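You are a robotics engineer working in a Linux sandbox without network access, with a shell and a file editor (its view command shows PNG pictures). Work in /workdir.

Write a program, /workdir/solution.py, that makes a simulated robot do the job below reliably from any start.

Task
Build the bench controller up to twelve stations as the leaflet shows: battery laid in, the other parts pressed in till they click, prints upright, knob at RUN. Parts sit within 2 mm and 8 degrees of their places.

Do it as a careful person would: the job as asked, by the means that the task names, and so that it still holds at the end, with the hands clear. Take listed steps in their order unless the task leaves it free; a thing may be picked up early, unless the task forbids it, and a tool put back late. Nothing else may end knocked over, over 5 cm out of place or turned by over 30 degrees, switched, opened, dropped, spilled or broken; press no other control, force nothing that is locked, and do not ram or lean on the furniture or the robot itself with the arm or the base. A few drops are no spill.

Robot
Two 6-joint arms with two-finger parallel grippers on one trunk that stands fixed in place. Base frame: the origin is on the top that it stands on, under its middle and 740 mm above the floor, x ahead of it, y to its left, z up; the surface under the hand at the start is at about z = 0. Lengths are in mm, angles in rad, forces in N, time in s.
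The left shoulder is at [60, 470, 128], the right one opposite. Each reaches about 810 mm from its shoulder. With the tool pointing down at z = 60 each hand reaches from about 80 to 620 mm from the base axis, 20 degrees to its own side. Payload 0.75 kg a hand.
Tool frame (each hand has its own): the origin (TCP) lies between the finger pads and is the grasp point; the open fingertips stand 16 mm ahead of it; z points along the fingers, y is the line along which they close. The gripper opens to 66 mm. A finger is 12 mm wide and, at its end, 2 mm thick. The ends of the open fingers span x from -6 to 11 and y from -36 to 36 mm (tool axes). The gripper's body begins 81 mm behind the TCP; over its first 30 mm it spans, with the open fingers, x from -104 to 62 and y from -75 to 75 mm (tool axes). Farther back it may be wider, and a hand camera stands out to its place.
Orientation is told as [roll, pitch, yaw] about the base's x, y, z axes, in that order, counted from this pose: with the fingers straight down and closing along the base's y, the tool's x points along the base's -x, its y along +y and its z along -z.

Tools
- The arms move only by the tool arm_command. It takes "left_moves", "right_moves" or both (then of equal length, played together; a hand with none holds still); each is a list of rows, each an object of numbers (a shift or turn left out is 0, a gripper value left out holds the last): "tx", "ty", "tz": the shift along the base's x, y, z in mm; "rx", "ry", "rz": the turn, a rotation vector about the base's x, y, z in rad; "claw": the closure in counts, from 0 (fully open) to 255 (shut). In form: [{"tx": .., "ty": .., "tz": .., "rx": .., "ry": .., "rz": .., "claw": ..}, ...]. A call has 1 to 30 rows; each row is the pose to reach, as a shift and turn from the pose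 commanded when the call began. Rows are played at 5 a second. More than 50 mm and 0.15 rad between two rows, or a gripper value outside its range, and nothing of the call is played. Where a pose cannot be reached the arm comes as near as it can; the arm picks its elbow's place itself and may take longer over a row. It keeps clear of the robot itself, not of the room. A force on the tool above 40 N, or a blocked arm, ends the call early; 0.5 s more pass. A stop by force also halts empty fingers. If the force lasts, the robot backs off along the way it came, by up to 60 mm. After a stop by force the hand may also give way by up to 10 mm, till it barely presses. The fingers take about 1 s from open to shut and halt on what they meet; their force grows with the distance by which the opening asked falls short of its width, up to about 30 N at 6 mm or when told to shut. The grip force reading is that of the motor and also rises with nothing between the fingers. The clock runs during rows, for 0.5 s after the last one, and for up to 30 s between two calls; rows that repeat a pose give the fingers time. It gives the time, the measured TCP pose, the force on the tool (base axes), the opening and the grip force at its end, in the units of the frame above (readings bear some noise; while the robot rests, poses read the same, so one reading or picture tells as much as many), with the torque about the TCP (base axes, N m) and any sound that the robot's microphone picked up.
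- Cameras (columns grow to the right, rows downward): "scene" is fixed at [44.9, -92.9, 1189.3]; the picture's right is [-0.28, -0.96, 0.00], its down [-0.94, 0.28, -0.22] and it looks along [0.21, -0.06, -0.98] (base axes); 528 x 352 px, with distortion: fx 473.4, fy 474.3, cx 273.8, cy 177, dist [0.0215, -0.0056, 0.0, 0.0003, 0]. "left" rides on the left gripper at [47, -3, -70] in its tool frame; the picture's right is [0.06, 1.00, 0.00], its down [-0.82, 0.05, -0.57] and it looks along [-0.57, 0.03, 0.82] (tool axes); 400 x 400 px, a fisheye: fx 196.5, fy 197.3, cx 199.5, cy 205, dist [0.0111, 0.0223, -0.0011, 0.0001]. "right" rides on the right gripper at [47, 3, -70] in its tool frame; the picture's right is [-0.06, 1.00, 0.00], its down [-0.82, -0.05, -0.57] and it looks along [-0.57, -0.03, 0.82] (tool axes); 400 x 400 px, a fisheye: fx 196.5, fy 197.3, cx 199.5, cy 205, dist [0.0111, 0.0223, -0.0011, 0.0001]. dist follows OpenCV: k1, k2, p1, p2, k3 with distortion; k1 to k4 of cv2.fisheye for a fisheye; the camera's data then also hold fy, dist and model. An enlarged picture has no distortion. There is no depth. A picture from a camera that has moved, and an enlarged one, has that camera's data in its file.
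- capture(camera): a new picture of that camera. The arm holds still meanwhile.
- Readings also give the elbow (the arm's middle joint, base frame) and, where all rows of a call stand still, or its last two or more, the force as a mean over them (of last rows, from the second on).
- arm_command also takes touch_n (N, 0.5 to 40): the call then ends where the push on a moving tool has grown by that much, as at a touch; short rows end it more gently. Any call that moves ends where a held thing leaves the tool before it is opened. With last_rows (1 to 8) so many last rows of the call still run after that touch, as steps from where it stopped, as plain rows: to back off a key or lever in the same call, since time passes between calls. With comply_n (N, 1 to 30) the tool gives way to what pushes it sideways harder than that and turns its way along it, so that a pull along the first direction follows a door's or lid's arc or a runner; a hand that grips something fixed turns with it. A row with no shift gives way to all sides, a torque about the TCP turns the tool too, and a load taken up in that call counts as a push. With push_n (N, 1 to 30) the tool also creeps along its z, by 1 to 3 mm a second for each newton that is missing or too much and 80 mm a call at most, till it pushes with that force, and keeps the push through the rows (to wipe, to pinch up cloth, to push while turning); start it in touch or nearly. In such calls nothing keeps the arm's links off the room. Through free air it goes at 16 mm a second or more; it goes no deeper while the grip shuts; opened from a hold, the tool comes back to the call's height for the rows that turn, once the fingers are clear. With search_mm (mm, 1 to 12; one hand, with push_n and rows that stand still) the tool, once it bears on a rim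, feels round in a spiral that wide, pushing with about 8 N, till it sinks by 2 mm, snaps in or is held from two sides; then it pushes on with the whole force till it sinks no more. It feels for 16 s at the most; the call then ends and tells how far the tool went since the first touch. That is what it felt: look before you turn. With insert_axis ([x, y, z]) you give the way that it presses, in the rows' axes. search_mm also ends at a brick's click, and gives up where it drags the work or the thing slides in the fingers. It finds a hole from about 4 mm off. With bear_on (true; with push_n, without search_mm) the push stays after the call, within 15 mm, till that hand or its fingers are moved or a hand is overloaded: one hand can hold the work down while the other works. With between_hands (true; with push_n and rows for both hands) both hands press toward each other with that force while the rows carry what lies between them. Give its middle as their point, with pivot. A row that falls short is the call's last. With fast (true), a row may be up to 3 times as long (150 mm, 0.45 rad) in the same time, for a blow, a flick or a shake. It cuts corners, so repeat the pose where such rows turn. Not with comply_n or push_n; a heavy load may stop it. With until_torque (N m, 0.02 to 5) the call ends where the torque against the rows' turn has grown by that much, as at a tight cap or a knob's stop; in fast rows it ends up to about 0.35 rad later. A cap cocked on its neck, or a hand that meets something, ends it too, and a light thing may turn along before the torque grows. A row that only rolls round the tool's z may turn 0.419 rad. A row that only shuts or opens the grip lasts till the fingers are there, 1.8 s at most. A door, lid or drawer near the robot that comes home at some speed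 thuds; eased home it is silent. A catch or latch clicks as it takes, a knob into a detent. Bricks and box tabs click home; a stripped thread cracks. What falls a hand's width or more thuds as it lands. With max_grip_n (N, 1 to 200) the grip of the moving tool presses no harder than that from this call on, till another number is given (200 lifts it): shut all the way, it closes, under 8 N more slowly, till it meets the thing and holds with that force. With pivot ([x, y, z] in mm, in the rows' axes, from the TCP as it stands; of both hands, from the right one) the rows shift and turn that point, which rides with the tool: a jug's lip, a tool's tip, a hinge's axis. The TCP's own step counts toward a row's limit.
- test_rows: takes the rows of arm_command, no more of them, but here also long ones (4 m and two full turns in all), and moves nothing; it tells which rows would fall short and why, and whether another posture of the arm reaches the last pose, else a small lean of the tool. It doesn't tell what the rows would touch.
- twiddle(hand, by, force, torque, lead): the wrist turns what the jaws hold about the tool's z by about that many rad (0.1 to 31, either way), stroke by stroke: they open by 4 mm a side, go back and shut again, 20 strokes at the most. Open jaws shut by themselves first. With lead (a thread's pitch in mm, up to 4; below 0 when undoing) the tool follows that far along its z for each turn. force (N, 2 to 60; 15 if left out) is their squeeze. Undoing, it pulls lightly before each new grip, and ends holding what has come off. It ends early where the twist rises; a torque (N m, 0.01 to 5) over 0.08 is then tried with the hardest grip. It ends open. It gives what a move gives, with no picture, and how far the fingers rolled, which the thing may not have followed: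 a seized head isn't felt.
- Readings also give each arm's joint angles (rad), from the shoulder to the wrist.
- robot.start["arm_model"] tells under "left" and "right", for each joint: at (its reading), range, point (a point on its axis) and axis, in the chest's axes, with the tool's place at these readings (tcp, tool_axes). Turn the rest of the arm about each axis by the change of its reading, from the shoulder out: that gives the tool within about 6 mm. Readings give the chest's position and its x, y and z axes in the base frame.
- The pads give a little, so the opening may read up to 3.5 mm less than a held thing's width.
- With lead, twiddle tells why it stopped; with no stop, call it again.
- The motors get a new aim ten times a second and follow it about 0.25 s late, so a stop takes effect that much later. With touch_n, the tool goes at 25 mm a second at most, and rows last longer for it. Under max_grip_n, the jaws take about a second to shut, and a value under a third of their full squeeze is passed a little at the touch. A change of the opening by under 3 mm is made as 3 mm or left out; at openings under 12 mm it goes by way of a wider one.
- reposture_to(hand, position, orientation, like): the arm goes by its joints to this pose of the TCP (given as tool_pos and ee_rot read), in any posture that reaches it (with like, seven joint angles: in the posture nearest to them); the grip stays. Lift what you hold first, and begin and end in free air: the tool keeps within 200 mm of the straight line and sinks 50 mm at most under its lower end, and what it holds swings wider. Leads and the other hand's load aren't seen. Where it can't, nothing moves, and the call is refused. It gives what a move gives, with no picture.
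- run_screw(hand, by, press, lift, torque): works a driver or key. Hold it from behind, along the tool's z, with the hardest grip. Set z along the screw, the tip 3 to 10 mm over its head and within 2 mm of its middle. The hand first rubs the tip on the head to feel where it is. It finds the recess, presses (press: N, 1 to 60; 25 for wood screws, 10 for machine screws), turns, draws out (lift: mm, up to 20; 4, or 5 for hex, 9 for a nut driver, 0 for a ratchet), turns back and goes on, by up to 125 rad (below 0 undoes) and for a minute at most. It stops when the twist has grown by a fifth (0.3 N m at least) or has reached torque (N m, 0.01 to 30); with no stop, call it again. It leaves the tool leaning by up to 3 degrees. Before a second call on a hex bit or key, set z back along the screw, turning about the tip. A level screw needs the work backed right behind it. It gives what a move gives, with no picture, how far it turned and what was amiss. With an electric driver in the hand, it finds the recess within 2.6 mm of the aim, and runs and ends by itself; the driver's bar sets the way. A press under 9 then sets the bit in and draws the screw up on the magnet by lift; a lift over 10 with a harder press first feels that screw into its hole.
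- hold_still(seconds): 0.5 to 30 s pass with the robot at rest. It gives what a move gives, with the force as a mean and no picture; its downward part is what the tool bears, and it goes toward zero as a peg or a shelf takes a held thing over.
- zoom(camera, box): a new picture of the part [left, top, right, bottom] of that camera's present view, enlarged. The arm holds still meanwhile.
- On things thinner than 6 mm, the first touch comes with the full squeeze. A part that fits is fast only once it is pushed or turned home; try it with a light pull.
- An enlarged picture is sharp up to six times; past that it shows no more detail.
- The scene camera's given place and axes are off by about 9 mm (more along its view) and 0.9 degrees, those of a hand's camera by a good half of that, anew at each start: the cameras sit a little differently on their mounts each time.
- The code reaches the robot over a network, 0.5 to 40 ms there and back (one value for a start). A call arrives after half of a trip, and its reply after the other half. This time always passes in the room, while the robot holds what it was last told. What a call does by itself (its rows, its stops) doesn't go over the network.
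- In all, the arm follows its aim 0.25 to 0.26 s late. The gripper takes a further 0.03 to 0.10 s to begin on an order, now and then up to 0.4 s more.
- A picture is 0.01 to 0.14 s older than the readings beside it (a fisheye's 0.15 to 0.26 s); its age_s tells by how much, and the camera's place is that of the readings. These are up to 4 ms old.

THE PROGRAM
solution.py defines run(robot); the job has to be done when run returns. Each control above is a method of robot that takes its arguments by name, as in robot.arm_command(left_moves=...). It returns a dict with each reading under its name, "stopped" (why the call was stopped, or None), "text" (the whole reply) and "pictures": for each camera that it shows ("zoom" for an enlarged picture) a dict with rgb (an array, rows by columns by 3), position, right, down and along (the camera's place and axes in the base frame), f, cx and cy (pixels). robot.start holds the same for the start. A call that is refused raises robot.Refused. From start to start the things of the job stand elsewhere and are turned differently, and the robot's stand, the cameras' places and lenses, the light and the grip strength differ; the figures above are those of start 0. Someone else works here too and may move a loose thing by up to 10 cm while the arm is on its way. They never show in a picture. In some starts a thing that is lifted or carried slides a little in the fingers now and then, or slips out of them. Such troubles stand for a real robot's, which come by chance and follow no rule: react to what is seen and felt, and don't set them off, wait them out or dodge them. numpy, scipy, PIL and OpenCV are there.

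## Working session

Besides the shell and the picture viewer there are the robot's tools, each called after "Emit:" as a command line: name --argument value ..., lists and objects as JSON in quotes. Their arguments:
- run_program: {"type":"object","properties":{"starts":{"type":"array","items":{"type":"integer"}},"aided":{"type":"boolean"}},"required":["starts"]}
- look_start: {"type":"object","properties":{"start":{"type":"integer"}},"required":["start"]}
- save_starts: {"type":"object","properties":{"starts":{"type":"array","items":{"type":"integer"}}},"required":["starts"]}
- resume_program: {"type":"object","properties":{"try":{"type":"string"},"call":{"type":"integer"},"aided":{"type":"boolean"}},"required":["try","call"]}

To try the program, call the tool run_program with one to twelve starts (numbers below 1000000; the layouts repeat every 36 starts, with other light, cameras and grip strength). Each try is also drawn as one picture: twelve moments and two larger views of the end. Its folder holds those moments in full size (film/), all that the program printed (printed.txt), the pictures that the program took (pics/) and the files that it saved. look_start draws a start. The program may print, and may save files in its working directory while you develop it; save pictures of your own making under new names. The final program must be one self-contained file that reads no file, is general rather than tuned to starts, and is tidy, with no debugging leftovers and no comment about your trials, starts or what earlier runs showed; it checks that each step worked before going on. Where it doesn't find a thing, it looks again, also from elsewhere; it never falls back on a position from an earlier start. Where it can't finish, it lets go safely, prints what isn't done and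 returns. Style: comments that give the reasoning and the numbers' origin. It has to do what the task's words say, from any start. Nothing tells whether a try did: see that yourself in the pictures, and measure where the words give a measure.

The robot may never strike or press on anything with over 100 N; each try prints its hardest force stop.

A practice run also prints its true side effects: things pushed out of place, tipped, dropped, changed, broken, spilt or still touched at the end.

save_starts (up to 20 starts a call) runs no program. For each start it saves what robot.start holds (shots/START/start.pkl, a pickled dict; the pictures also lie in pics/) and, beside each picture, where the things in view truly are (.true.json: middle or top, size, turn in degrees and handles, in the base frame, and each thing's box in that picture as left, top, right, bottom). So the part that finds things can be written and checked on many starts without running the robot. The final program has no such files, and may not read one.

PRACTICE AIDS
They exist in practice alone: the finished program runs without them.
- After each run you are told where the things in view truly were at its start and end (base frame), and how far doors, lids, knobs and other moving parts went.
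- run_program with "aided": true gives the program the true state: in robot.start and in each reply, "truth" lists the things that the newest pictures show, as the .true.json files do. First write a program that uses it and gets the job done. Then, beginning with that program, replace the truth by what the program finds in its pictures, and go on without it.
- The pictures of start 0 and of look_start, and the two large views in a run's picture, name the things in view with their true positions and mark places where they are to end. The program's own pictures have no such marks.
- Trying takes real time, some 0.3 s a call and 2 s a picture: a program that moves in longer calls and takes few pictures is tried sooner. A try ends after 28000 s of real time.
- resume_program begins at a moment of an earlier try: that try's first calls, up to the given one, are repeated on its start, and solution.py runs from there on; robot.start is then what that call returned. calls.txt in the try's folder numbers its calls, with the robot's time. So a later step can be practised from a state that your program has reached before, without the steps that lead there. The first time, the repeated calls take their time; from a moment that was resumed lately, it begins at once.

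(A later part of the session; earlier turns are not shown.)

```bash
cd /workdir && cat src/60_bench.py src/65_scout.py src/90_run.py
```

```text
# ---------------------------------------------------------------------------------------------
# Getting about. One arm works at a time, while the other is parked.
# ---------------------------------------------------------------------------------------------

# Places of the housing to look at, from how far, and with what lean of the tool in degrees.
CALIBRATION_VIEWS = [(0, 0, 220, 0), (0, 0, 150, 25), (-60, -60, 100, 0), (40, 40, 110, 35),
                     (60, -60, 100, 20), (-80, 40, 120, 40), (0, -40, 90, 0), (0, 0, 130, 30)]


def effort(a, b):
    """Roughly the seconds that a move between two sets of joint values takes."""
    return np.linalg.norm((a - b) * [2.2, 2.2, 2, 1.4, 1.4, 1.4])


def leaning(lean, spacing):
    """The tool's axes at a lean, for all bearings and rolls so many degrees apart."""
    return [turn(turn(EZ * bearing * DEG) @ EX * lean * DEG) @ turn(EZ * roll * DEG) @ DOWN
            for bearing in range(0, 360 if lean else 1, spacing) for roll in range(0, 360, spacing)]


class Bench:
    """The two arms, what is known of the things around them, and moving and looking among these."""

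    def __init__(self, robot):
        self.robot = robot
        self.arms = [Arm(robot, 'left'), Arm(robot, 'right')]
        self.calibration, self.parts = None, []
        self.shunned = []  # places where a part could not be put down
        self.leaflet = pose(EY * 190, turn(EX * LEAFLET_SLOPE))  # taken as close till it is seen

    @property
    def housing(self):
        return self.calibration.housing

    def is_over_housing(self, point):
        return (2 * np.abs(apply(inv(self.housing), point)[:2]) < HOUSING_SIZE).all()

    def room(self, without=None, hollow=False):
        boxes = fixture_boxes([apply(arm.stand, arm.shoulder) for arm in self.arms])
        if self.calibration:
            boxes += housing_boxes(self.housing, self.leaflet, hollow)
        return Room(boxes + [box(place, solid.corners) for solid, place in self.part_solids(without)])

    def part_solids(self, without=None):
        return [(solid, part.T) for part in self.parts if part is not without for solid in part.kind.shape.solids]

    def blockers(self, arm, picture, point, radius, without=None):
        """What hides some of the ball around a point in the arm's picture."""
        solids = arm.fingers() + self.part_solids(without) + [(solid, self.housing) for solid in HOUSING.screens]
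        return [(solid, place) for solid, place in solids
                if solid.hides(apply(inv(place), [point]), apply(inv(place), picture.camera[:3, 3]), radius)[0]]

    @staticmethod
    def leeway(arm, q, room, hand):
        """How far the hand (points in the gripper's frame) and the forearm are from anything."""
        points, (_, joints, _) = apply(arm.gripper(q), hand), arm.links(q)
        forearm = room.distances(np.linspace(joints[2], joints[3], 8)).min() - 35
        return min(room.clearance(points), points[:, 2].min(), forearm)

    def route(self, arm, goal, room, hand):
        """The lowest of some ways to the goal that is clear; None if none is."""
        def ways():
            yield []
            for a, b in sorted(itertools.product((20, 70, 120, 180), repeat=2), key=sum):
                yield [arm.lifted(start, a), arm.lifted(goal, b)]
            for a, b in itertools.product((120, 30), repeat=2):
                yield [arm.lifted(start, a), *[np.r_[q[0], PARKED[1:5], q[5]] for q in (start, goal)],
                       arm.lifted(goal, b)]

        def is_clear(q, margin):
            tips = arm.gripper(q)[:3, 3]  # the given ends may be nearer to things than the margin
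            return self.leeway(arm, q, room, hand) > min(
                margin, *[free - 3 + margin * np.linalg.norm((tips - end)[:2]) / 150 for end, free in ends])

        start = arm.q
        ends = [(arm.gripper(q)[:3, 3], self.leeway(arm, q, room, hand)) for q in (start, goal)]
        for margin in (22, 11):  # the arm cuts corners by up to a centimetre
            for way in ways():
                stops = [start, *way, goal]
                if all(is_clear(q, margin) for a, b in zip(stops, stops[1:]) for q in arm.between(a, b, 25)):
                    return stops[1:]
        return None

    def travel(self, arm, goal, opening=FULL_OPENING):
        """Goes to these joint readings with what it holds, or else with the fingers so far open."""
        for other in self.arms:
            if other is not arm and not other.is_parked():
                self.park(other)
        hand = [BODY_POINTS, finger_points(arm.opening if arm.part else opening)]
        if arm.part:
            hand.append(apply(inv(arm.grasp), arm.part.hull))
        way = self.route(arm, goal, self.room(arm.part), np.vstack(hand))
        if way is None:
            arm.awkward.append(goal)
            raise Setback(f'no clear way for the {arm.side} arm')
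        arm.move(way, opening=None if arm.part else opening)

    def park(self, arm):
        goal = np.r_[PARKED[:5], np.clip(arm.q[5], -1.5, 1.5)]
        way = self.route(arm, goal, self.room(), np.vstack([BODY_POINTS, finger_points(arm.opening)]))
        arm.move(way or [arm.lifted(arm.q, 120), np.r_[arm.q[0], goal[1:]], goal])

    def viewpoints(self, arm, point, distance, leans, without=None):
        """Joint readings at which the tool points at a place from that far and the camera sees it."""
        room, options = self.room(without), []
        hand = np.vstack([BODY_POINTS, finger_points(FULL_OPENING)])
        for lean in leans:
            for R in leaning(lean, 45):
                q = arm.solve(pose(point - R[:, 2] * distance, R))
                if q is not None:
                    options.append((effort(arm.q, q) + 0.02 * abs(lean - leans[0]) + 2 * arm.reluctance(q), q))
        for _, q in sorted(options, key=lambda option: option[0]):
            eye = arm.camera(q)[:3, 3]
            if (self.leeway(arm, q, room, hand) > 25
                    and not room.hides([point + unit(eye - point) * 22], eye, grow=6)[0]):
                yield q

    def overlook(self, arm, point, distance, places):
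        """Goes to the viewpoint for a point from which most of these places show; False if none."""
        room = self.room()
        options = list(itertools.islice(self.viewpoints(arm, point, distance, (0, 20, 35, 50)), 30))
        if options:
            self.travel(arm, max(options, key=lambda q: math.sqrt(arm.sees(q, places, room, 14).sum())
                                 - 0.5 * effort(arm.q, q)))
        return bool(options)

    def first_sight(self):
        """The housing's rough pose by the scene camera or, if an arm hides it there, by a hand's."""
        data = self.robot.capture(camera='scene')['pictures']['scene']
        fit = find_housing(Picture(data, stated_camera(data)))
        for height, arm in itertools.product((260, 200), self.arms):
            if fit.support < 0.33:  # a wrong fit finds a fifth of the edges at most
                across = turn(EX * -arm.sign * 30 * DEG) @ turn(EZ * -arm.sign * 90 * DEG) @ DOWN
                self.travel(arm, arm.reach(pose((330, 0.7 * height * arm.sign, height), across)))
                fit = find_housing(arm.look_wide(), arm.fingers())
                note('lookout', arm, fit.edges and fit.edges.picture, fit)
        if fit.support < 0.33:
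            raise Setback('the housing was not found')
        return fit.T

    def sight_housing(self, arm, point, radius, reach):
        """Looks at the housing around a point and adds that to the calibration, if it shows well."""
        picture, blockers = arm.look(point, radius), arm.fingers()
        hold, scale = stiffness([20] * 3 + [0.1] * 3), picture.scale_at(point)
        rough = fit_edges(picture, HOUSING_OUTLINE, self.housing, hold, reach * scale, blockers)
        fit = fit_edges(picture, HOUSING, rough.T, hold, 2.5 * scale, blockers)
        if fit.support < 0.6:
            fit = fit_edges(picture, HOUSING, find_housing(picture, blockers).T, hold, 3, blockers)
        note('housing', arm, picture, fit)
        if fit.support < 0.6 or fit.count < 120:
            return False
        self.calibration.add(arm, picture, fit)
        return True

    def sight_fingers(self, arm):
        picture = arm.zoom((100, 130, 300, 330))
        picture.camera = arm.mount
        arm.bench_colour = np.percentile(picture.rgb.reshape(-1, 3), 75, axis=0)
        fit = find_fingers(picture, arm.opening)
        note('fingers', arm, picture, fit)
        if fit.support > 0.8:
            self.calibration.add(arm, picture, fit, of_fingers=True)
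        return fit.support > 0.8

    def calibrate_arm(self, arm):
        found = 0
        for x, roll in itertools.product((330, 430), (0, 1, 2, -1, -2)):  # till bare bench is behind them
            if found < 2:
                self.travel(arm, arm.reach(pose((x, 470 * arm.sign, 110), turn(EZ * roll) @ DOWN)))
                found += self.sight_fingers(arm)
        postures = []
        for x, y, distance, lean in CALIBRATION_VIEWS * 2:
            point = apply(self.housing, (x, y, RIM_Z))
            options = list(itertools.islice(self.viewpoints(arm, point, distance, (lean, lean + 20)), 40))
            if options:  # the more the postures differ, the better the joints' errors are told apart
                self.travel(arm, max(options, key=lambda q: min([np.linalg.norm(q - p) for p in postures], default=0)
                                     - 0.2 * effort(arm.q, q)))
                if self.sight_housing(arm, point, 0.56 * (distance + 90), reach=30 if len(postures) < 2 else 8):
                    postures.append(arm.q)
            if len(postures) == len(CALIBRATION_VIEWS):
                break
        if len(postures) < 3:
            raise Setback(f'the {arm.side} camera does not show the housing well enough')

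    def get_ready(self):
        """Calibrates both arms on the housing and finds the leaflet."""
        # The hand that is further over on its own side goes first, out of the other's way.
        for arm in sorted(self.arms, key=lambda arm: -arm.sign * arm.gripper()[1, 3]):
            self.park(arm)
        self.calibration, views = Calibration(self.arms, self.first_sight()), []
        for arm in self.arms:
            self.calibrate_arm(arm)
            before_leaflet = apply(self.housing, box_points((-240, 170, 60), (240, 200, 100), 20))
            self.overlook(arm, before_leaflet.mean(0), 240, before_leaflet)
            views.append((arm.look_wide(), arm.fingers()))
            note('leaflet', arm, views[-1][0])
        self.leaflet = find_leaflet(views, self.housing)


# ---------------------------------------------------------------------------------------------
# Finding the loose parts with the hand cameras.
# ---------------------------------------------------------------------------------------------

class Part:
    """A part that has been seen; socket is where it has been fitted, if it has.

    It is astray while it is known neither to lie flat on the bench at T nor to sit in a socket.
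    """

    def __init__(self, kind, T, doubt=12):
        self.kind, self.socket, self.astray = kind, None, False
        self.hull = box_points(kind.shape.corners.min(0), kind.shape.corners.max(0), 12)
        self.put(T, doubt)

    def put(self, T, doubt=12):
        """It has just come to lie within so many mm of there, so earlier pictures no longer count."""
        self.T, self.doubt, self.guesses, self.views, self.lead = T, doubt, [T], [], 0.0

    @property
    def middle(self):
        return apply(self.T, self.kind.shape.middle)

    def same(self, A, B):
        """Whether two poses are one way of lying."""
        shape, columns = self.kind.shape, [2] if self.kind.is_round else [0, 1, 2]
        return (np.linalg.norm(apply(A, shape.middle) - apply(B, shape.middle)) < 5
                and np.abs(A[:3, columns] - B[:3, columns]).max() < 0.3)

    def weigh(self, picture, blockers):
        """Takes the pose that best explains all its pictures; returns the fit in this new one.

        Several ways of lying can look alike from one side; lead is the best one's margin.
        """
        self.views = self.views[-3:] + [(picture, blockers)]
        found = find_part(picture, self.kind, self.middle * [1, 1, 0], self.doubt, blockers)
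        tried, ranking = [], []
        for T in [fit.T for fit in found[:5]] + self.guesses:
            if not any(self.same(T, other) for other in tried):
                tried.append(T)
                fits = [fit_lying(view, self.kind, T, hiding) for view, hiding in self.views]
                ranking.append((sum(map(evidence, fits)), fits[-1]))
        ranking.sort(key=lambda entry: -entry[0])
        score, best = ranking[0]
        self.lead = score - max([s for s, fit in ranking if not self.same(fit.T, best.T)], default=0)
        self.T, self.doubt, self.guesses = best.T, 6, [fit.T for _, fit in ranking[:5]]
        return best


class Scout:
    """Searches the bench for parts and keeps the bench's list of them up to date."""

    KINDS = [COVER, BATTERY, LINK, CAP, FUSE, GREEN_BLOCK, MODULE, KNOB, WHITE_BLOCK]

    def __init__(self, bench):
        self.bench = bench

    def missing(self):
        """The kinds of which fewer are known than the job takes."""
        return [kind for kind in self.KINDS if sum(part.kind is kind for part in self.bench.parts)
                < sum(socket.kind is kind for socket in JOB)]

    def in_range(self, points):
        """Which points are in reach on the bench, which is 1.4 m wide with the housing in its middle."""
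        x, y, _ = apply(inv(self.bench.housing), points).T
        reach = np.min([np.linalg.norm(points - arm.shoulder, axis=1) for arm in self.bench.arms], 0)
        return (np.abs(x) < 650) & (y < 330) & (points[:, 0] > 0) & (reach < 720)

    def arms_for(self, point):
        """The arms, the better placed first; changing arms takes time, so the one at work is favoured."""
        return sorted(self.bench.arms, key=lambda arm: np.linalg.norm(point - arm.shoulder) + 150 * arm.is_parked())

    def survey(self, distance, start, radius=math.inf):
        """Scans the bench around start from that far, till nothing is missing or all of it is seen."""
        bench = self.bench
        cells = level(np.array(list(itertools.product(range(10, 720, 25), range(-825, 826, 25)))), 10)
        cells = cells[self.in_range(cells) & (bench.room().distances(cells).min(0) > 12)
                      & (np.linalg.norm((cells - start)[:, :2], axis=1) < radius)]
        while len(cells) and self.missing():
            # Next comes the place with the most unseen bench around it, and not far to go.
            apart = np.linalg.norm(cells[:, None] - cells, axis=2)
            start = cells[np.argmax(np.sqrt((apart < 0.7 * distance).sum(1)) - np.linalg.norm(cells - start, axis=1) / 90)]
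            try:
                nearby = cells[np.linalg.norm(cells - start, axis=1) < 1.5 * distance]
                arm = next((arm for arm in self.arms_for(start) if bench.overlook(arm, start, distance, nearby)), None)
                unseen = self.sweep(arm, cells) if arm else cells
            except Setback as setback:
                print(f'Passing over a view: {setback}.')
                unseen = cells
            cells = unseen if len(unseen) < len(cells) else cells[np.linalg.norm(cells - start, axis=1) > 55]

    def sweep(self, arm, cells):
        """Scans all the cells that show from where the arm is; returns the others."""
        left = arm.sees(arm.q, cells, self.bench.room(), 14)
        unseen, radius = cells[~left], 0.55 * arm.camera()[2, 3]
        while left.any():
            todo = cells[left]
            point = todo[(np.linalg.norm(todo[:, None] - todo, axis=2) < radius).sum(1).argmax()]
            picture = self.scan(arm, point, radius)
            left &= ~picture.holds(picture.pixels(cells), 16) & (cells != point).any(1)
        return unseen

    def scan(self, arm, point, radius):
        """Takes a wide picture around a point, and a close one of each new spot of a part's colour."""
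        picture = arm.look(point, radius)
        plane, count = pose((*point[:2], 10)), round(1.8 * radius)
        view, inside = top_view(picture, plane, (2 * count, 2 * count), 0.5)
        across = np.arange(count) * 2 + 1 - count
        grid = apply(plane, np.dstack([*np.meshgrid(across, across), np.zeros((count, count))]))
        inside[inside] = self.in_range(grid[inside])

        def bare():
            seen = inside.copy()
            seen[inside] = arm.sees(arm.q, grid[inside], self.bench.room(), 5)
            return seen

        seen = bare()
        if seen.sum() > 2000:
            arm.bench_colour = picture.bench = np.percentile(view[seen], 70, axis=0)
        note('scan', arm, picture, point=point, radius=radius)
        for kind in self.KINDS:
            # Any part may have been moved here, but the white one has too many lookalikes to try them all.
            if kind is not WHITE_BLOCK or kind in self.missing():
                for spot in spots(view, seen, picture.bench, kind):
                    if seen[spot] and self.identify(arm, kind, grid[spot]):
                        seen = bare()
        return picture

    def identify(self, arm, kind, point):
        """Adds the part that lies at this point, if one of that colour does."""
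        reach = 8 + 0.25 * kind.shape.radius
        radius = kind.shape.radius + reach
        picture = arm.look(point, radius + 10)
        blockers = self.bench.blockers(arm, picture, point, radius)
        rivals = [Part(k, pose(point * [1, 1, 0]) @ k.rests[0], reach)
                  for k in ([MODULE, KNOB] if kind is MODULE else [kind])]
        fit, part = max(((part.weigh(picture, blockers), part) for part in rivals),
                        key=lambda entry: evidence(entry[0]))
        is_new = shows(fit, part.kind) and self.bench.room().clearance(part.middle * [[1, 1, 1], [1, 1, 0]]) > 3
        note('identify', arm, picture, fit, name=part.kind.name, point=point, ok=is_new, lead=part.lead, ev=evidence(fit))
        if is_new:
            self.bench.parts.append(part)
        return is_new

    def check(self, arm, part):
        """Looks at a known part from where the arm is; False if it doesn't show there."""
        point, radius = part.middle, part.kind.shape.radius + part.doubt + 2
        picture = arm.look(point, radius + 8)
        trial = copy.copy(part)
        fit = trial.weigh(picture, self.bench.blockers(arm, picture, point, radius, part))
        note('check', arm, picture, fit, name=part.kind.name, point=point, ok=shows(fit, part.kind), lead=trial.lead, ev=evidence(fit))
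        if not shows(fit, part.kind):
            return False
        vars(part).update(vars(trial))
        return True

    def change_sides(self, arm, options, point, cameras):
        """Goes to the viewpoint that shows a point from the side least like these cameras', but not flatly."""
        def merit(q):
            side = unit(arm.camera(q)[:3, 3] - point)
            return (min([np.linalg.norm(side - unit(camera[:3, 3] - point)) for camera in cameras] + [0.9])
                    - 2 * max(0.7 - side[2], 0) - 0.08 * effort(arm.q, q) - arm.reluctance(q))

        self.bench.travel(arm, max(options, key=merit))

    def examine(self, part):
        """Looks at a part from a new side; it is astray if it doesn't show twice."""
        point, cameras, misses = part.middle, [view.camera for view, _ in part.views], 0
        for arm, distance in itertools.product(self.arms_for(point), (55, 100, 160)):
            options = list(self.bench.viewpoints(arm, point, distance + part.kind.shape.radius, (0, 20, 40), part))
            if options and misses < 2:
                self.change_sides(arm, options, point, cameras)
                if self.check(arm, part):
                    return
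                cameras.append(arm.camera())
                misses += 1
        part.astray = True
        raise Setback(f'the {part.kind.name} is not where it was')

    def ring(self, point, radius, count=6, without=None):
        """So many views of the ball around a point, from all round."""
        bench, views = self.bench, []
        aim = np.r_[point[:2], max(point[2], RIM_Z) if bench.is_over_housing(point) else point[2]]
        arm, options = max(((arm, list(bench.viewpoints(arm, aim, 25 + radius, (0, 20, 35)))) for arm in bench.arms),
                           key=lambda entry: min(len(entry[1]), 20) - entry[0].is_parked())
        if len(options) < count:
            raise Setback('the place cannot be seen from enough sides')
        while len(views) < count:
            self.change_sides(arm, options, point, [view.camera for view, _ in views])
            picture = arm.look(point, radius)
            note('ring', arm, picture, point=point, radius=radius)
            views.append((picture, bench.blockers(arm, picture, point, radius, without)))
        return views

    def rummage(self, kind, point):
        """Adds the part that lies astray within 75 mm of a point, if one of that kind does."""
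        room = self.bench.room(hollow=True)
        centre = np.r_[point[:2], 78 if self.bench.is_over_housing(point) else 34]
        volume = Volume(self.ring(centre, 85), kind, room, centre, (75, 75, 34), 2)
        for spot in volume.spots():
            fits = find_tumbled(self.ring(spot, kind.shape.radius + 40), kind, room, spot)
            part = Part(kind, fits[0].T)
            trace('rummage', kind.name, centre, spot, '%.2f' % volume.likely.max(), part.middle, 'ev %.0f' % sum(map(evidence, fits)), sum(shows(fit, kind) for fit in fits)); [note('tumbled', None, fit.edges.picture, fit, name=kind.name) for fit in fits[:1] if fit.edges]
            if sum(shows(fit, kind) for fit in fits) >= 3 and room.clearance(part.middle[None]) > 0:
                part.astray = True
                self.bench.parts.append(part)
                return

    def search(self, kind, start, radius, distance):
        """Looks for a missing part within a radius of start, on the bench and in and beside the housing."""
        tiles = apply(self.bench.housing, list(itertools.product((-175, -95, 0, 95, 175), (-55, 55), [0])))
        steps = [lambda: self.survey(distance, start, radius), lambda: self.rummage(kind, start)]
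        if self.bench.is_over_housing(start):
            steps.reverse()
        steps += [lambda tile=tile: self.rummage(kind, tile)
                  for tile in sorted(tiles, key=lambda tile: math.dist(tile[:2], start[:2]))
                  if math.dist(tile[:2], start[:2]) < radius]
        for look in steps:
            try:
                if kind in self.missing():
                    look()
            except Setback as setback:
                print(f'Passing over a view: {setback}.')


def run(robot):
    builder = Builder(Bench(robot))
    try:
        builder.build()
    except Setback as setback:
        print(f'Cannot go on: {setback}.')
    finally:
        undone = ', '.join(socket.name for socket in builder.undone())
        print(f'Not done: {undone}.' if undone else 'All parts are fitted.')
        builder.withdraw()
```

```bash
cd /workdir && cat dev/harness.py dev/e10.py dev/e12.py dev/lib.py dev/ds.py; ls runs | tail -30; cat src/22_parts.py
```

```text
# ---- development harness (not part of the final program) ----
import pickle, time, traceback
np.set_printoptions(precision=1, suppress=True, linewidth=200)
LOG = []
STATE = dict(n=0, truth={}, clock=0)
def note(what, arm=None, picture=None, fit=None, **more):
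    e = dict(what=what, n=STATE['n'], clock=STATE['clock'], **more)
    if arm is not None: e.update(side=arm.side, q=arm.q.copy(), G=arm.gripper(), opening=arm.opening)
    if picture is not None:
        e.update(jpg=cv2.imencode('.jpg', picture.rgb.astype(np.uint8)[..., ::-1], [1, 97])[1], f=picture.f, c=picture.centre, camera=picture.camera, bench=picture.bench)
    if fit is not None:
        e.update(T=fit.T, support=fit.support, count=fit.count)
        if fit.edges is not None: e.update(px=picture.pixels(apply(fit.T, fit.edges.points)).astype('f4'), half=fit.edges.half.astype('f4'), found=fit.found.astype('f4'))
    LOG.append(e)
def trace(*a):
    with open('trace.txt', 'a') as f: print('%4d %6.1f' % (STATE['n'], STATE['clock']), *a, file=f)
def extra(r): return [l for l in r['text'].split('\n') if not l.startswith(('clock', 'left_', 'right_', 'chest', 'left joints', 'right joints', 'stops so far'))]
class Spy:
    def __init__(s, robot): s._r = robot; s.start = robot.start; s.Refused = robot.Refused; s._t(robot.start)
    def _t(s, r):
        if r.get('truth'): LOG.append(dict(what='truth', n=STATE['n'], truth=r['truth'])); STATE['last_truth'] = r['truth']
    def __getattr__(s, name):
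        def call(**kw):
            STATE['n'] += 1
            r = getattr(s._r, name)(**kw); s._t(r)
            if 'clock' in r:
                STATE['clock'] = r['clock']
                LOG.append(dict(what='call', n=STATE['n'], name=name, kw=kw, r={k: v for k, v in r.items() if k not in ('pictures', 'truth')}))
                if extra(r): trace('   >', *extra(r))
            return r
        return call
job = run
def run(robot):
    t = time.process_time()
    try: main(Spy(robot))
    except Exception: print(traceback.format_exc()[-900:]); trace(traceback.format_exc())
    finally:
        pickle.dump(LOG, open('log.pkl', 'wb')); trace('cpu', time.process_time() - t)
def main(robot):
    get_ready, choose = Bench.get_ready, Builder.choose
    def ready(b):
        get_ready(b)
        note('cal', H=b.housing, leaflet=b.leaflet, x=b.calibration.x, arms=[(a.offsets, a.stand, a.mount) for a in b.arms], scene=robot.start['pictures']['scene']['position'])
        trace('calibrated', b.housing[:3, 3], b.leaflet[:2, 3], [round(float(e['support']), 2) for e in LOG if 'support' in e])
    def spy(B, socket):
        b = B.bench
        note('parts', parts=[(p.kind.name, p.T, p.lead) for p in b.parts], sockets=[p.socket and p.socket.name for p in b.parts])
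        if B.scout.missing(): trace('missing', [k.name for k in B.scout.missing()])
        STATE['none'] = STATE.get('none', 0) + (not any(p.kind is socket.kind and not p.socket for p in b.parts))
        if STATE['clock'] > 4500 or STATE['none'] > 2: raise SystemError('too long')
        return choose(B, socket)
    Bench.get_ready, Builder.choose = ready, spy
    job(robot)
normal = main
def main(robot):
    seed = int(abs(robot.start['pictures']['scene']['position'][1]) * 10); rng = np.random.default_rng(seed)
    fit = Builder.fit
    todo = {int(rng.integers(0, 6)), int(rng.integers(6, 12)), 13, *rng.choice([12, 14, 15, 16, 18, 19], 3, replace=False).tolist()}
    def dropper(B, carry, socket):
        b = B.bench
        i = JOB.index(socket); arm, part = carry.arm, carry.part
        if i not in todo: return fit(B, carry, socket)
        todo.remove(i)
        arm.rise()
        G0 = carry.target @ arm.grasp
        way = (part.middle - G0[:3, 3]) * [1, 1, 0]
        goal = G0[:3, 3] + turn(EZ * rng.uniform(-.6, .6)) @ unit(way) * rng.uniform(0, 90)
        for share in (1, .8, .6, .4, .2, 0):
            G = G0.copy(); G[:2, 3] += share * (goal - G0[:3, 3])[:2]; G[2, 3] = 135
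            q = None
            outward = unit(np.cross(G[:3, 3] - arm.shoulder, EZ))
            for lean in sorted(np.linspace(-0.7, 0.7, 29), key=abs):
                if q is None: q = arm.solve(pose(G[:3, 3], turn(outward * lean) @ G[:3, :3]))
            if q is not None: break
        q0 = q.copy(); q0[0] += rng.choice([-1, 1]) * 0.04
        b.travel(arm, q0)
        trace('DROP', part.kind.name, apply(inv(b.housing), G[:3, 3]))
        try: arm.move([2 * q - q0], stride=25, opening=66)
        except Setback as s: trace(s)
        arm.set_fingers(0)
        raise Setback('DROPPED')
    Builder.fit = dropper
    normal(robot)
from scipy.optimize import least_squares
import glob,pickle,sys,time
sys.path.insert(0,'/workdir/tools')
from mont import mont
exec(open('/workdir/dev/base.py').read()); exec(open('/workdir/dev/kin.py').read())
for _f in sorted(glob.glob('/workdir/src/*.py')): exec(compile(open(_f).read(),_f,'exec'))
def campose(m):
    R=np.array([m['right'],m['down'],m['along']]).T; U,_,V=np.linalg.svd(R); return pose(m['position'],U@V)
def draw(pic,fits,s=1.0,gamma=0.7,text=None):
    im=cv2.resize((255*(np.clip(pic.rgb[...,::-1],0,255)/255.)**gamma).astype(np.uint8),None,fx=s,fy=s,interpolation=cv2.INTER_CUBIC)
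    for f in fits if isinstance(fits,(list,tuple)) else [fits]:
        if f is None or f.edges is None: continue
        e=f.edges; px=pic.pixels(apply(f.T,e.points))
        for p,h,g in zip(px,e.half,f.found):
            a=((p-h*.6+.5)*s-.5)*16;b=((p+h*.6+.5)*s-.5)*16
            cv2.line(im,tuple(int(v) for v in a),tuple(int(v) for v in b),(0,255,255) if g>.4 else (255,0,255),1,cv2.LINE_AA,4)
    if text: cv2.putText(im,text,(3,14),0,0.45,(0,0,0),3);cv2.putText(im,text,(3,14),0,0.45,(255,255,255),1)
    return im
def load(run): return pickle.load(open(glob.glob(f'/workdir/runs/{run}/log.pkl')[0],'rb'))
def pic_of(e): return Picture(dict(rgb=cv2.imdecode(e['jpg'],1)[...,::-1],f=e['f'],cx=e['c'][0],cy=e['c'][1]),e['camera'],e['bench'])
def show(e,s=0.75,text=None,edges=True):
    im=draw(pic_of(e),[],s,text=text or f"{e['n']} {e['what']} {e.get('side','')[:1]} {e.get('support',0):.2f} {e.get('count',0)}")
    for p,h,g in zip(e.get('px',[]) if edges else [],e.get('half',[]),e.get('found',[])):
        a=((p-h*.6+.5)*s-.5)*16;b=((p+h*.6+.5)*s-.5)*16
        if np.abs(a).max()<1e5: cv2.line(im,tuple(int(v) for v in a),tuple(int(v) for v in b),(0,255,255) if g>.4 else (255,0,255),1,cv2.LINE_AA,4)
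    return im
def note(*a,**k): pass
def trace(*a): print(*a)
class Mock:
    def __init__(s,k=0): s.start=pickle.load(open(f'/workdir/shots/{k}/start.pkl','rb'))
def recal(L):
    b=Bench(Mock());A={a.side:a for a in b.arms}
    for e in L:
        if e['what']=='scene': b.calibration=Calibration(b.arms,e['T'])
        if e['what'] in('housing','fingers') and e['support']>(.7 if e['what']=='housing' else .8):
            a=A[e['side']];a.q=e['q'];p=pic_of(e)
            f=find_fingers(p,e['opening']) if e['what']=='fingers' else fit_edges(p,HOUSING,e['T'],stiffness([20]*3+[.1]*3),3,[(s,e['G']) for s in finger_solids(66,75)])
            b.calibration.add(a,p,f,e['what']=='fingers')
    for e in L:
        if 'jpg' in e and 'side' in e and e['what']!='fingers':
            a=A[e['side']];c=a.gripper(e['q'])@a.mount
            if 'T' in e: e['T']=c@inv(e['camera'])@e['T']
            e['camera']=c;e['G']=a.gripper(e['q'])
    return b
def grid_view(p,F,size,px=300,g=2,G=10,text=None):
    sc=px/size;im,m=top_view(p,F,(size,size),sc);im=(255*((im*m[...,None])[::-1,:,::-1]/255)**.55).astype(np.uint8).copy();n=int(size/2/g)
    for i in range(-n,n+1):
        for j in range(-n,n+1): cv2.circle(im,(int(px/2+i*g*sc),int(px/2-j*g*sc)),1 if i*g%G==0==j*g%G else 0,(0,0,255),-1)
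    if text: cv2.putText(im,text,(3,14),0,0.45,(0,255,255),1)
    return im
exec(open('/workdir/dev/lib.py').read())
np.set_printoptions(precision=2,suppress=True,linewidth=200)
NAMES={'backup battery':BATTERY,'two-station module':MODULE,'green terminal block':GREEN_BLOCK,'white terminal block':WHITE_BLOCK,'blue fuse carrier':FUSE,'orange sensor link':LINK,'red blanking cap':CAP}
KIND={k.name:k for k in Scout.KINDS}
def world(L):
    c=[e for e in L if e['what']=='cal'][0];m=Mock();m.start['pictures']['scene']['position']=c['scene'];b=Bench(m);b.calibration=Calibration(b.arms,c['H']);b.calibration.housing=c['H'];b.leaflet=c['leaflet']
    for a,(o,s,mo) in zip(b.arms,c['arms']): a.offsets,a.stand,a.mount=o,s,mo
    return b
def truths(L):
    out=[]
    for e in L:
        if e['what']=='truth':
            for t in e['truth']:
                k=NAMES.get(t['name'])
                if k is None: k=KNOB if 'knob' in t['name'] else COVER if 'cover' in t['name'] else None
                if k and not any(k is o[0] and np.linalg.norm(o[1]-t['centre'])<6 for o in out): out.append((k,np.array(t['centre']),t['yaw']))
    return out
def arm_at(b,e):
    a=b.arms[e['side']=='right'];a.q=e['q'];a.opening=e['opening'];return a
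RUNS=['014_start%d'%k for k in (1,3,6,10,11,13,15)]

def labelled(L):
    """true parts in the run's own frame: (kind, middle, T or None)"""
    T=truths(L);P=[(KIND[n],apply(X,KIND[n].shape.middle),X,lead) for n,X,lead in [e for e in L if e['what']=='parts'][0]['parts']]
    pr=np.array([(t[1][:2],p[1][:2]) for p in P for t in T if t[0] is p[0] and t[0] is not BATTERY and np.linalg.norm(t[1]-p[1])<16])
    M=cv2.estimateAffinePartial2D(pr[:,0].astype('f4'),pr[:,1].astype('f4'))[0]
    out=[(k,np.r_[M@np.r_[c[:2],1],c[2]],yaw) for k,c,yaw in T]
    for k,m,X,lead in P:
        if k in(KNOB,COVER,CAP) and lead>25 and not any(o[0] is k and np.linalg.norm(o[1]-m)<12 for o in out): out.append((k,m,rotvec(X)[2]/DEG))
    return out
016_start8
017_start10
017_start11
017_start13
017_start16
017_start17
017_start3
017_start7
017_start9
018_start38
018_start41
018_start48
019_start16
019_start17
019_start36
019_start37
019_start40
019_start7
020_start37
020_start39
020_start42
020_start44
021_start38
021_start41
021_start43
021_start45
021_start46
021_start47
021_start48
021_start49
# ---------------------------------------------------------------------------------------------
# The parts, as fitted to close pictures. A part's frame has the origin in the middle of its foot
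# and, once it is fitted, the housing's axes.
# ---------------------------------------------------------------------------------------------

def on_side(outline, normal, distance):
    """An outline (to the right, up) on the upright face with this outward normal."""
    return outline @ np.array([np.cross(EZ, normal), EZ]) + normal * distance


def lathe(*rings):
    """A round body from its diameters at rising heights."""
    return [Solid(level(circle(0, 0, d0), z0), level(circle(0, 0, d1), z1))
            for (d0, z0), (d1, z1) in zip(rings, rings[1:]) if z1 > z0]


class Kind:
    """A kind of part.

    colour is its RGB as a share of the bench's. Each grip is the point that the fingertips pinch,
    the line that they close along, the width there, and a cost for the less handy ones. rests
    are the ways up that it can lie, and a round part may be fitted at any turn.
    """

    def __init__(self, name, shape, colour, grips, rests=(EZ, EX, -EX, EY, -EY, -EZ), is_round=False):
        self.name, self.shape, self.colour = name, shape, np.array(colour)
        self.grips, self.is_round = grips, is_round
        self.rests = [self.lying(up) for up in rests]

    def lying(self, up):
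        """Its pose with that side up and its middle over the origin."""
        axis = unit(np.cross(up, EZ)) if abs(up[2]) < 1 else EX
        T = pose(R=turn(axis * math.acos(up[2]))) @ pose(-self.shape.middle)
        return raised(T, -apply(T, self.shape.corners)[:, 2].min())


# Fingertips stay 10 mm above a part's foot, which leaves 4 mm over its socket's rim.
MODULE = Kind(
    'module',
    Shape([prism(keyed(22, 44, 5), 0, 22, 0.4), prism(rect(0, -2.7, 15.6, 6), 20, 32, 0.7)],
          [Print(on_side(rect(side[0] * (7.05 * i - 12.1), 13.3, 1.7, 11.4), side, 11), DARKER, faint=True)
           for i in range(4) for side in (EX, -EX)]  # vents
          + [Print(level(rect(0, 9.4, 19, 13), 22), LIGHTER)]),  # label
    (0.28, 0.29, 0.33),
    [((0, -2.7, 24.5), EY, 6, 0), ((0, 0, 11), EY, 44, 0.1), ((0, -2.7, 16), EZ, 32, 0.8),
     ((0, -17.5, 11), EZ, 22, 2), ((0, 12, 11), EZ, 22, 1.2)],
    rests=(EZ, EX, -EX, EY, -EY, unit((0, -10, -21.7)), unit((0, 10, -16.3))))  # upside down it leans on its fin
BLOCK = Shape(
    [prism(keyed(20, 16, 5), 0, 19, 0.3)],
    [Print(level(circle(x, -1.2, 5.8, 10), 19.5), np.zeros(3)) for x in (-4.1, 4.1)]  # screws
    + [Print(on_side(rect(x, 10.5, 4.4, 5.2), -EY, 8), DARKER) for x in (-4.1, 4.1)],  # wire holes
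    spacing=1.8)
BLOCK_GRIPS = [((0, 0, 10), EY, 16, 0), ((0, -1, 10), EX, 20, 0.3)]
GREEN_BLOCK = Kind('green block', BLOCK, (0.32, 0.64, 0.44), BLOCK_GRIPS)
WHITE_BLOCK = Kind('white block', BLOCK, (0.8, 0.81, 0.87), BLOCK_GRIPS)
FUSE = Kind(
    'fuse carrier',
    Shape([prism(keyed(16, 30, 5), 0, 21, 0.4)],
          [Print(level(rect(-4.3, -1.6, 1.2, 5.7), 21), LIGHTER)], spacing=1.8),  # a letter's stem
    (0.33, 0.5, 0.96),
    [((0, 0, 11), EY, 30, 0), ((0, 0, 11), EX, 16, 0), ((0, 0, 10.5), EZ, 21, 0.3)])
LINK = Kind(
    'sensor link',
    Shape([prism(keyed(22, 16, 5), 0, 18.2, 0.4)],
          [Print(level(rect(x, -1.9, 1.1, 5.1), 18.2), DARKER) for x in (-7.6, -3.2, 4)],  # letters' stems
          spacing=1.8),
    (0.93, 0.55, 0.32),
    [((0, 0, 10), EY, 16, 0), ((0, -1, 10), EX, 22, 0.3)])
BATTERY = Kind(
    'battery',
    Shape([prism(rect(0, -1.5, 25.9, 44.1), 0, 16.7, 0.5)],
          [Print(level(rect(0, 14, 24, 10.9), 17.6), (-1, -1, 0))],  # the black band by the studs
          screens=[prism(rect(-6.4, 22.5, 6, 3), 5.5, 11.5), prism(rect(6.4, 22.5, 8.6, 3), 4, 13)]),
    (0.85, 0.7, 0.28),
    [((0, -2, 10), EX, 26, 0), ((0, -13, 10), EX, 26, 2), ((0, 9, 10), EX, 26, 2), ((0, 0, 9), EY, 48, 3)])
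CAP = Kind(
    'cap', Shape(lathe((17.6, 0), (17.6, 6), (24, 5), (24, 16), (22, 17))),
    (0.88, 0.31, 0.36),
    [((0, 0, 9), turn(EZ * k * 30 * DEG) @ EY, 24, 0) for k in range(6)],
    rests=(EZ, EX, -EZ), is_round=True)
KNOB = Kind(
    'knob',
    Shape([*lathe((41, 0), (41, 5), (36, 8)), prism(rect(0, 0, 10.4, 37.5), 5, 20, 2.2)],
          [Print(level(rect(0, 10.5, 2.5, 13.3), 20), LIGHTER)]),  # the pointer; RUN lies to the back
    (0.25, 0.26, 0.3),
    [((0, 0, 11.5), EX, 10.4, 0), ((0, 0, 12), EY, 37.5, 1.5)],
    rests=(EZ, -EZ))
COVER = Kind(
    'cover',
    Shape([prism(rect(0, 0, 215.5, 109.6), 0, 2, 0.3), prism(rect(0, 0, 33.9, 11.9), 1, 20, 1.4)],
          [Print(level(rect(35.4, 38.3, 121.4, 17.6), 2), (1, 0.5, -0.3))], spacing=4),  # yellow label
    (0.31, 0.47, 0.44),
    [((0, 0, 6.5), EY, 12, 0), ((0, 0, 6.5), EX, 34, 5)],
    rests=(EZ,))


class Socket:
    """A part's place in the housing; it first meets the socket `depth` above that."""

    def __init__(self, name, kind, place, depth=SOCKET_DEPTH, snaps=True):
        self.name, self.kind, self.place, self.depth, self.snaps = name, kind, pose(place), depth, snaps


# The leaflet's steps 2 to 8, in order.
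JOB = [*[Socket(f'bay {i + 1}', MODULE, (-26 + 30 * i, -36, 46)) for i in range(6)],
       *[Socket(f'terminal {i + 1}', GREEN_BLOCK, (-26 + 30 * i, -83, 58)) for i in range(6)],
       Socket('fuse', FUSE, (-56, -36, 46)),
       Socket('common terminal', WHITE_BLOCK, (-56, -83, 58)),
       Socket('sensor link', LINK, (-110, 3, 68)),
       Socket('battery', BATTERY, (-110, 66.5, 68), snaps=False),
       Socket('cap 1', CAP, (-110, -44, 68), depth=5),
       Socket('cap 2', CAP, (-110, -86, 68), depth=5),
       Socket('knob', KNOB, (88, 58, 79), depth=9),
       Socket('cover', COVER, (34.3, -52.3, 80.5), depth=5)]
```

```bash
cd /workdir && ls runs/021_start46 runs/021_start46/film; grep -n -E "SHOVE|SETBACK|CARRY" runs/021_start46/trace.txt | head -40; cat dev/v.py dev/w.py dev/calls.py
```

```text
runs/021_start46:
calls.txt
film
film.png
log.pkl
pics
printed.txt
solution.py
trace.txt

runs/021_start46/film:
00_0s.png
01_29s.png
02_74s.png
03_114s.png
04_160s.png
05_227s.png
06_349s.png
07_482s.png
08_635s.png
09_748s.png
10_884s.png
11_982s.png
3: 232  209.3 CARRY bay 1 left w 44 [113.5 107.7  11.3] -> [ 56.1 127.   11. ] tilts [0, 0] lead 76
8: 248  249.0 CARRY bay 1 left w 6 [ 70.4 135.7  11. ] -> [ 70. 150.   0.] tilts [38, 51] lead 66
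13: 264  272.8 CARRY bay 1 left w 6 [ 71.1 149.5  15.8] -> [324.5 -19.4  46. ] tilts [0, 0] lead 131
27: 291  305.1 CARRY bay 2 left w 6 [323.9 142.3  10.9] -> [175.  45.   0.] tilts [51, 39] lead 93
32: 308  337.5 CARRY bay 2 right w 6 [173.9  45.2  16.2] -> [324.8 -49.4  46. ] tilts [0, 0] lead 60
46: 339  379.4 CARRY bay 3 left w 6 [375.8 285.9  11.1] -> [175.  45.   0.] tilts [52, 39] lead 69
51: 357  413.3 CARRY bay 3 right w 6 [177.6  50.2  16.4] -> [325.1 -79.4  46. ] tilts [0, 0] lead 55
65: 387  457.3 CARRY bay 4 left w 6 [456.9 219.7  10.8] -> [175.  45.   0.] tilts [52, 39] lead 84
70: 406  491.3 CARRY bay 4 right w 6 [174.8  45.7  16.3] -> [ 325.5 -109.4   46. ] tilts [0, 0] lead 45
85: 435  533.5 CARRY bay 5 left w 6 [383.6 498.2  10.8] -> [175.  45.   0.] tilts [51, 39] lead 121
90: 454  570.7 CARRY bay 5 right w 6 [174.9  45.5  16.3] -> [ 325.8 -139.4   46.1] tilts [0, 0] lead 33
103: 488  617.5 SHOVE right [515.4   9.4  11.5] [515.9 -35.8  12. ] [515.6  -5.8  12. ] [ 0.   0.4 -0.9]
104: 501  648.2 SHOVE right [513.9  21.5  11.8] [523.4 -23.5  12. ] [522.8  36.5  12. ] [ 0.   0.6 -0.8]
106: 511  676.4 CARRY bay 6 left w 22 [537.1  94.9   8.8] -> [430. 465.   0.] tilts [52, 51] lead 64
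110: 530  714.1 SETBACK bay 6 the module cannot be reached
111: 533  726.5 SETBACK bay 6 the module cannot be reached
112: 536  738.7 SETBACK bay 6 the module cannot be reached
113: 539  749.0 SETBACK bay 6 the module cannot be reached
114: 542  759.0 SETBACK bay 6 the module cannot be reached
115: 545  769.1 SETBACK bay 6 the module cannot be reached
116: 548  779.0 SETBACK bay 6 the module cannot be reached
117: 551  788.8 SETBACK bay 6 the module cannot be reached
118: 554  798.7 SETBACK bay 6 the module cannot be reached
119: 557  808.7 SETBACK bay 6 the module cannot be reached
120: 560  818.3 SETBACK bay 6 the module cannot be reached
121: 563  827.9 SETBACK bay 6 the module cannot be reached
122: 566  837.2 SETBACK bay 6 the module cannot be reached
123: 569  846.9 SETBACK bay 6 the module cannot be reached
124: 572  856.3 SETBACK bay 6 the module cannot be reached
125: 575  865.7 SETBACK bay 6 the module cannot be reached
126: 578  875.2 SETBACK bay 6 the module cannot be reached
127: 581  885.0 SETBACK bay 6 the module cannot be reached
128: 584  894.4 SETBACK bay 6 the module cannot be reached
129: 587  903.6 SETBACK bay 6 the module cannot be reached
130: 590  913.1 SETBACK bay 6 the module cannot be reached
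131: 593  922.6 SETBACK bay 6 the module cannot be reached
132: 596  932.0 SETBACK bay 6 the module cannot be reached
133: 599  941.4 SETBACK bay 6 the module cannot be reached
134: 602  951.1 SETBACK bay 6 the module cannot be reached
135: 605  960.6 SETBACK bay 6 the module cannot be reached
exec(open('/workdir/dev/lib.py').read())
# usage: v.py run whats n0 n1 cols scale
a=sys.argv; L=load(a[1]); W=a[2].split(','); n0,n1=int(a[3]),int(a[4]); cols=int(a[5]); px=int(a[6])
ims=[]
for e in L:
    if 'jpg' in e and (W==['all'] or e['what'] in W) and n0<=e['n']<=n1:
        h=max(pic_of(e).size); ims.append(show(e,px/h,edges=len(a)<8))
print(len(ims)); cv2.imwrite('/workdir/tmp/m.png',mont(ims,cols))
exec(open('/workdir/dev/lib.py').read())
# usage: w.py cols px run:n,n,n run:n ...
a=sys.argv;ims=[]
for s in a[3:]:
    r,ns=s.split(':');L=load(r)
    for n in ns.split(','):
        for e in L:
            if 'jpg' in e and e['n']==abs(int(n)): ims.append(show(e,int(a[2])/max(pic_of(e).size),edges=int(n)>0));break
cv2.imwrite('/workdir/tmp/m.png',mont(ims,int(a[1])))
exec(open('/workdir/dev/ds.py').read())
# usage: calls.py run n0 n1
a=sys.argv;L=load(a[1]);b=world(L)
for e in L:
    if e['what']=='call' and int(a[2])<=e['n']<=int(a[3]):
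        r=e['r'];kw=e['kw']
        s='left' if 'left_moves' in kw else 'right' if 'right_moves' in kw else None
        if s is None: print(e['n'],e['name'],r.get('heard') or '');continue
        A=b.arms[s=='right'];A.read(r);G=A.gripper();rows=kw[s+'_moves']
        print(e['n'],s[0],len(rows),'last',np.array([rows[-1][k] for k in('tx','ty','tz')]).round(1),'claw',rows[0].get('claw'),'G',G[:3,3].round(1),'z',G[:3,2],'q',A.q.round(3).tolist(),'F',r[s+'_contact_force'],'w',r[s+'_grip_width'],r.get('heard') or '',(r['stopped'] or '')[:30],'OUT' if 'out of reach' in r['text'] else '')
```

View /workdir/runs/021_start46/film.png

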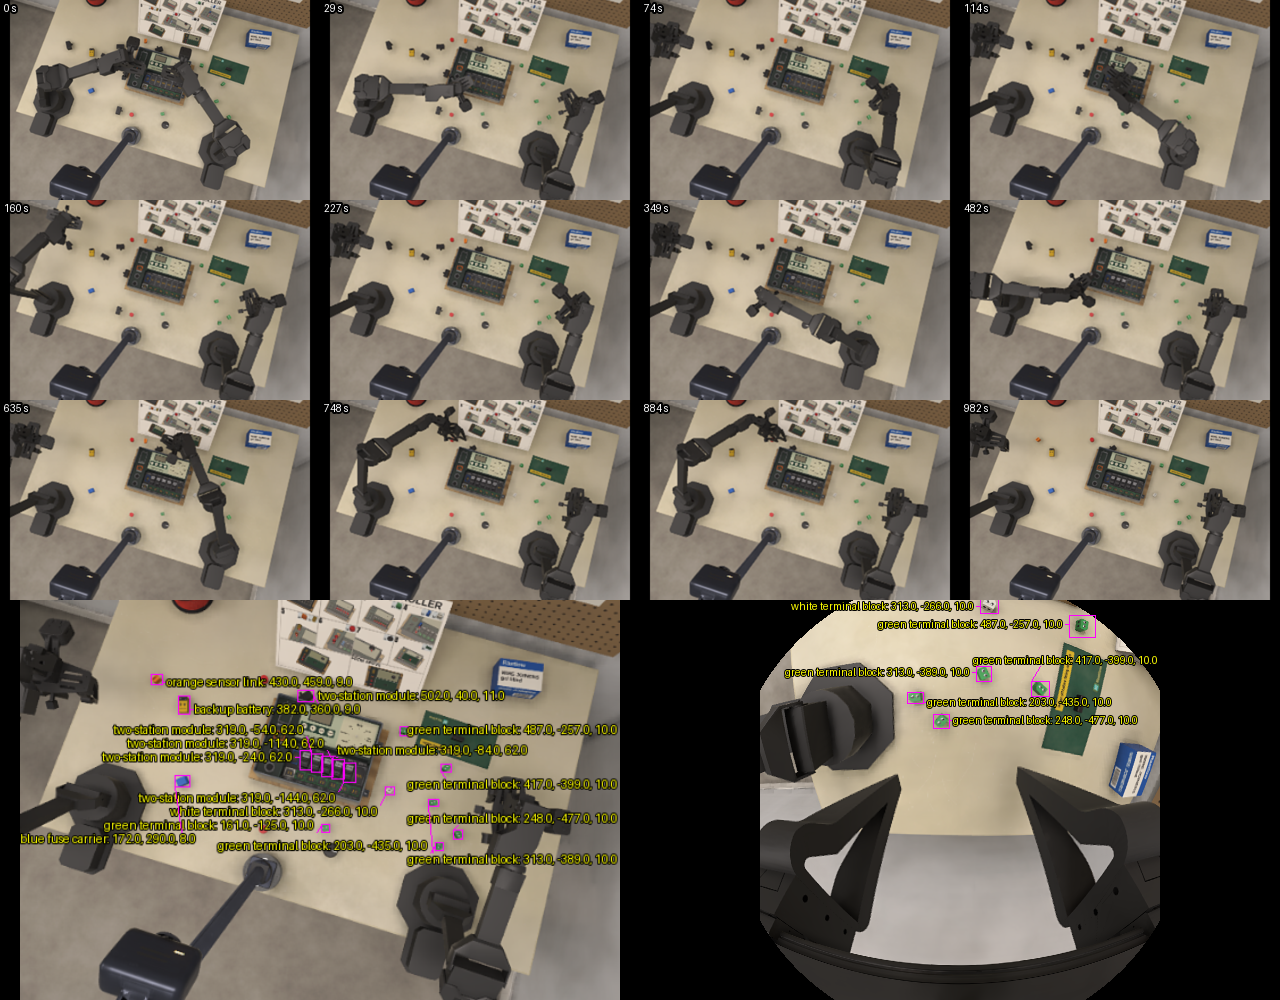

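```bash
cd /workdir && export OMP_NUM_THREADS=1 && python dev/v.py 021_start46 check 484 545 4 320 x && python dev/calls.py 021_start46 484 512
```

```text
13
484 r 1 last [0. 0. 0.] claw 197 G [ 325.8 -137.8   68.5] z [ 0.02  0.02 -1.  ] q [0.89, 0.288, 1.68, -0.042, 1.206, 2.514] F [6.3, 5.5, 8.1] w 14.5   
485 r 6 last [ 4.9  1.7 58.6] claw None G [ 325.9 -137.   112.9] z [ 0.02  0.02 -1.  ] q [0.893, 0.243, 1.59, -0.044, 1.34, 2.518] F [0.2, 1.4, -3.6] w 14.9   
486 r 6 last [154.  110.9   4.7] claw 0 G [479.3 -19.8 129.4] z [ 0.24  0.24 -0.94] q [0.818, 0.729, 0.782, -0.046, 1.35, 2.427] F [-7.1, -7.5, -1.5] w 65.3   
487 hold_still 
489 r 20 last [ 17.9  -5.8 -21.8] claw 255 G [497.6 -32.5 106.1] z [ 0.08  0.32 -0.95] q [0.718, 0.865, 0.598, 0.157, 1.465, -0.314] F [1.9, 2.3, 2.4] w 0.0   
490 r 17 last [ 14.   -8.7 -50.6] claw 255 G [517.8 -38.4  61.1] z [ 0.01  0.41 -0.91] q [0.645, 0.893, 0.723, 0.309, 1.331, -2.506] F [1.1, 0.7, 2.1] w 0.0   
491 r 7 last [ -2.3   1.6 -49.3] claw None G [517.  -38.   11.7] z [ 0.01  0.41 -0.91] q [0.644, 0.921, 0.836, 0.332, 1.197, -2.555] F [1.2, 0.0, 2.7] w 0.0   
492 r 1 last [-0.7  1.4  0.1] claw None G [515.3 -36.7   8.4] z [-0.    0.42 -0.91] q [0.644, 0.927, 0.836, 0.344, 1.197, -2.568] F [-6.5, -5.1, 0.0] w 0.0   
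493 r 1 last [ 2.2  1.9 15.5] claw None G [514.3 -35.4   8.8] z [-0.01  0.42 -0.91] q [0.645, 0.928, 0.835, 0.351, 1.197, -2.564] F [3.6, 2.0, -1.7] w 0.0   
494 r 4 last [-0.8 29.8 -9.1] claw None G [515.1  -5.3  14.1] z [-0.    0.42 -0.91] q [0.686, 1.043, 0.593, 0.319, 1.296, -2.476] F [-10.2, -8.4, -0.9] w 0.0   
495 r 6 last [  3.4 -11.3  57.3] claw None G [516.6 -15.2  51. ] z [-0.    0.42 -0.91] q [0.672, 0.999, 0.554, 0.314, 1.382, -2.464] F [0.2, 1.0, -3.5] w 0.0   
496 r 6 last [-36.9   6.4  77.8] claw 0 G [483.2  -8.8 134. ] z [ 0.24  0.24 -0.94] q [0.835, 0.8, 0.635, -0.053, 1.422, -2.274] F [10.0, 11.0, 2.2] w 66.0   
497 hold_still 
499 r 8 last [ 30.6 -55.7 -40.8] claw 0 G [516.  -62.1 115.6] z [ 0.01  0.65 -0.76] q [0.533, 0.658, 1.082, 0.639, 1.145, -2.774] F [1.7, 0.3, 2.6] w 66.0   
500 hold_still 
502 r 16 last [ 13.2  42.3 -47.4] claw 255 G [522.8 -24.9  63. ] z [ 0.    0.63 -0.78] q [0.588, 0.853, 0.881, 0.595, 1.134, -0.614] F [-7.8, -6.1, -0.2] w 0.0   
503 r 7 last [ -1.1  -1.4 -53.4] claw None G [523.7 -24.6  11.4] z [ 0.    0.64 -0.77] q [0.585, 0.911, 0.953, 0.656, 1.031, -0.72] F [1.6, 0.3, 2.3] w 0.0   
504 r 7 last [ 0.6 61.5  1.7] claw None G [522.2  35.2   9.2] z [-0.    0.64 -0.77] q [0.667, 1.121, 0.55, 0.573, 1.134, -0.51] F [-10.1, -7.5, 0.7] w 0.0   
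505 r 6 last [  4.  -10.2  61.3] claw None G [522.5  28.8  55.4] z [-0.01  0.64 -0.76] q [0.657, 1.068, 0.502, 0.555, 1.227, -0.468] F [-2.0, -0.6, -1.7] w 0.0   
506 r 9 last [-10.3 -51.6  50.2] claw 0 G [514.  -20.  109.4] z [ 0.    0.63 -0.77] q [0.598, 0.798, 0.84, 0.573, 1.202, 0.497] F [11.7, 7.6, 0.2] w 66.0   
507 hold_still 
509 r 20 last [-13.4 -17.1 -14.4] claw 0 G [507.  -38.  110.1] z [-0.    0.62 -0.78] q [0.582, 0.705, 1.005, 0.588, 1.164, 2.789] F [3.7, 2.7, 0.9] w 66.0   
510 hold_still 
512 r 14 last [-239.6 -412.9  163.2] claw None G [ 275.8 -460.5  273. ] z [ 0.07  0.04 -1.  ] q [-0.008, -0.493, 1.84, 0.009, 1.78, 1.486] F [4.5, -1.1, 2.1] w 66.0   
```

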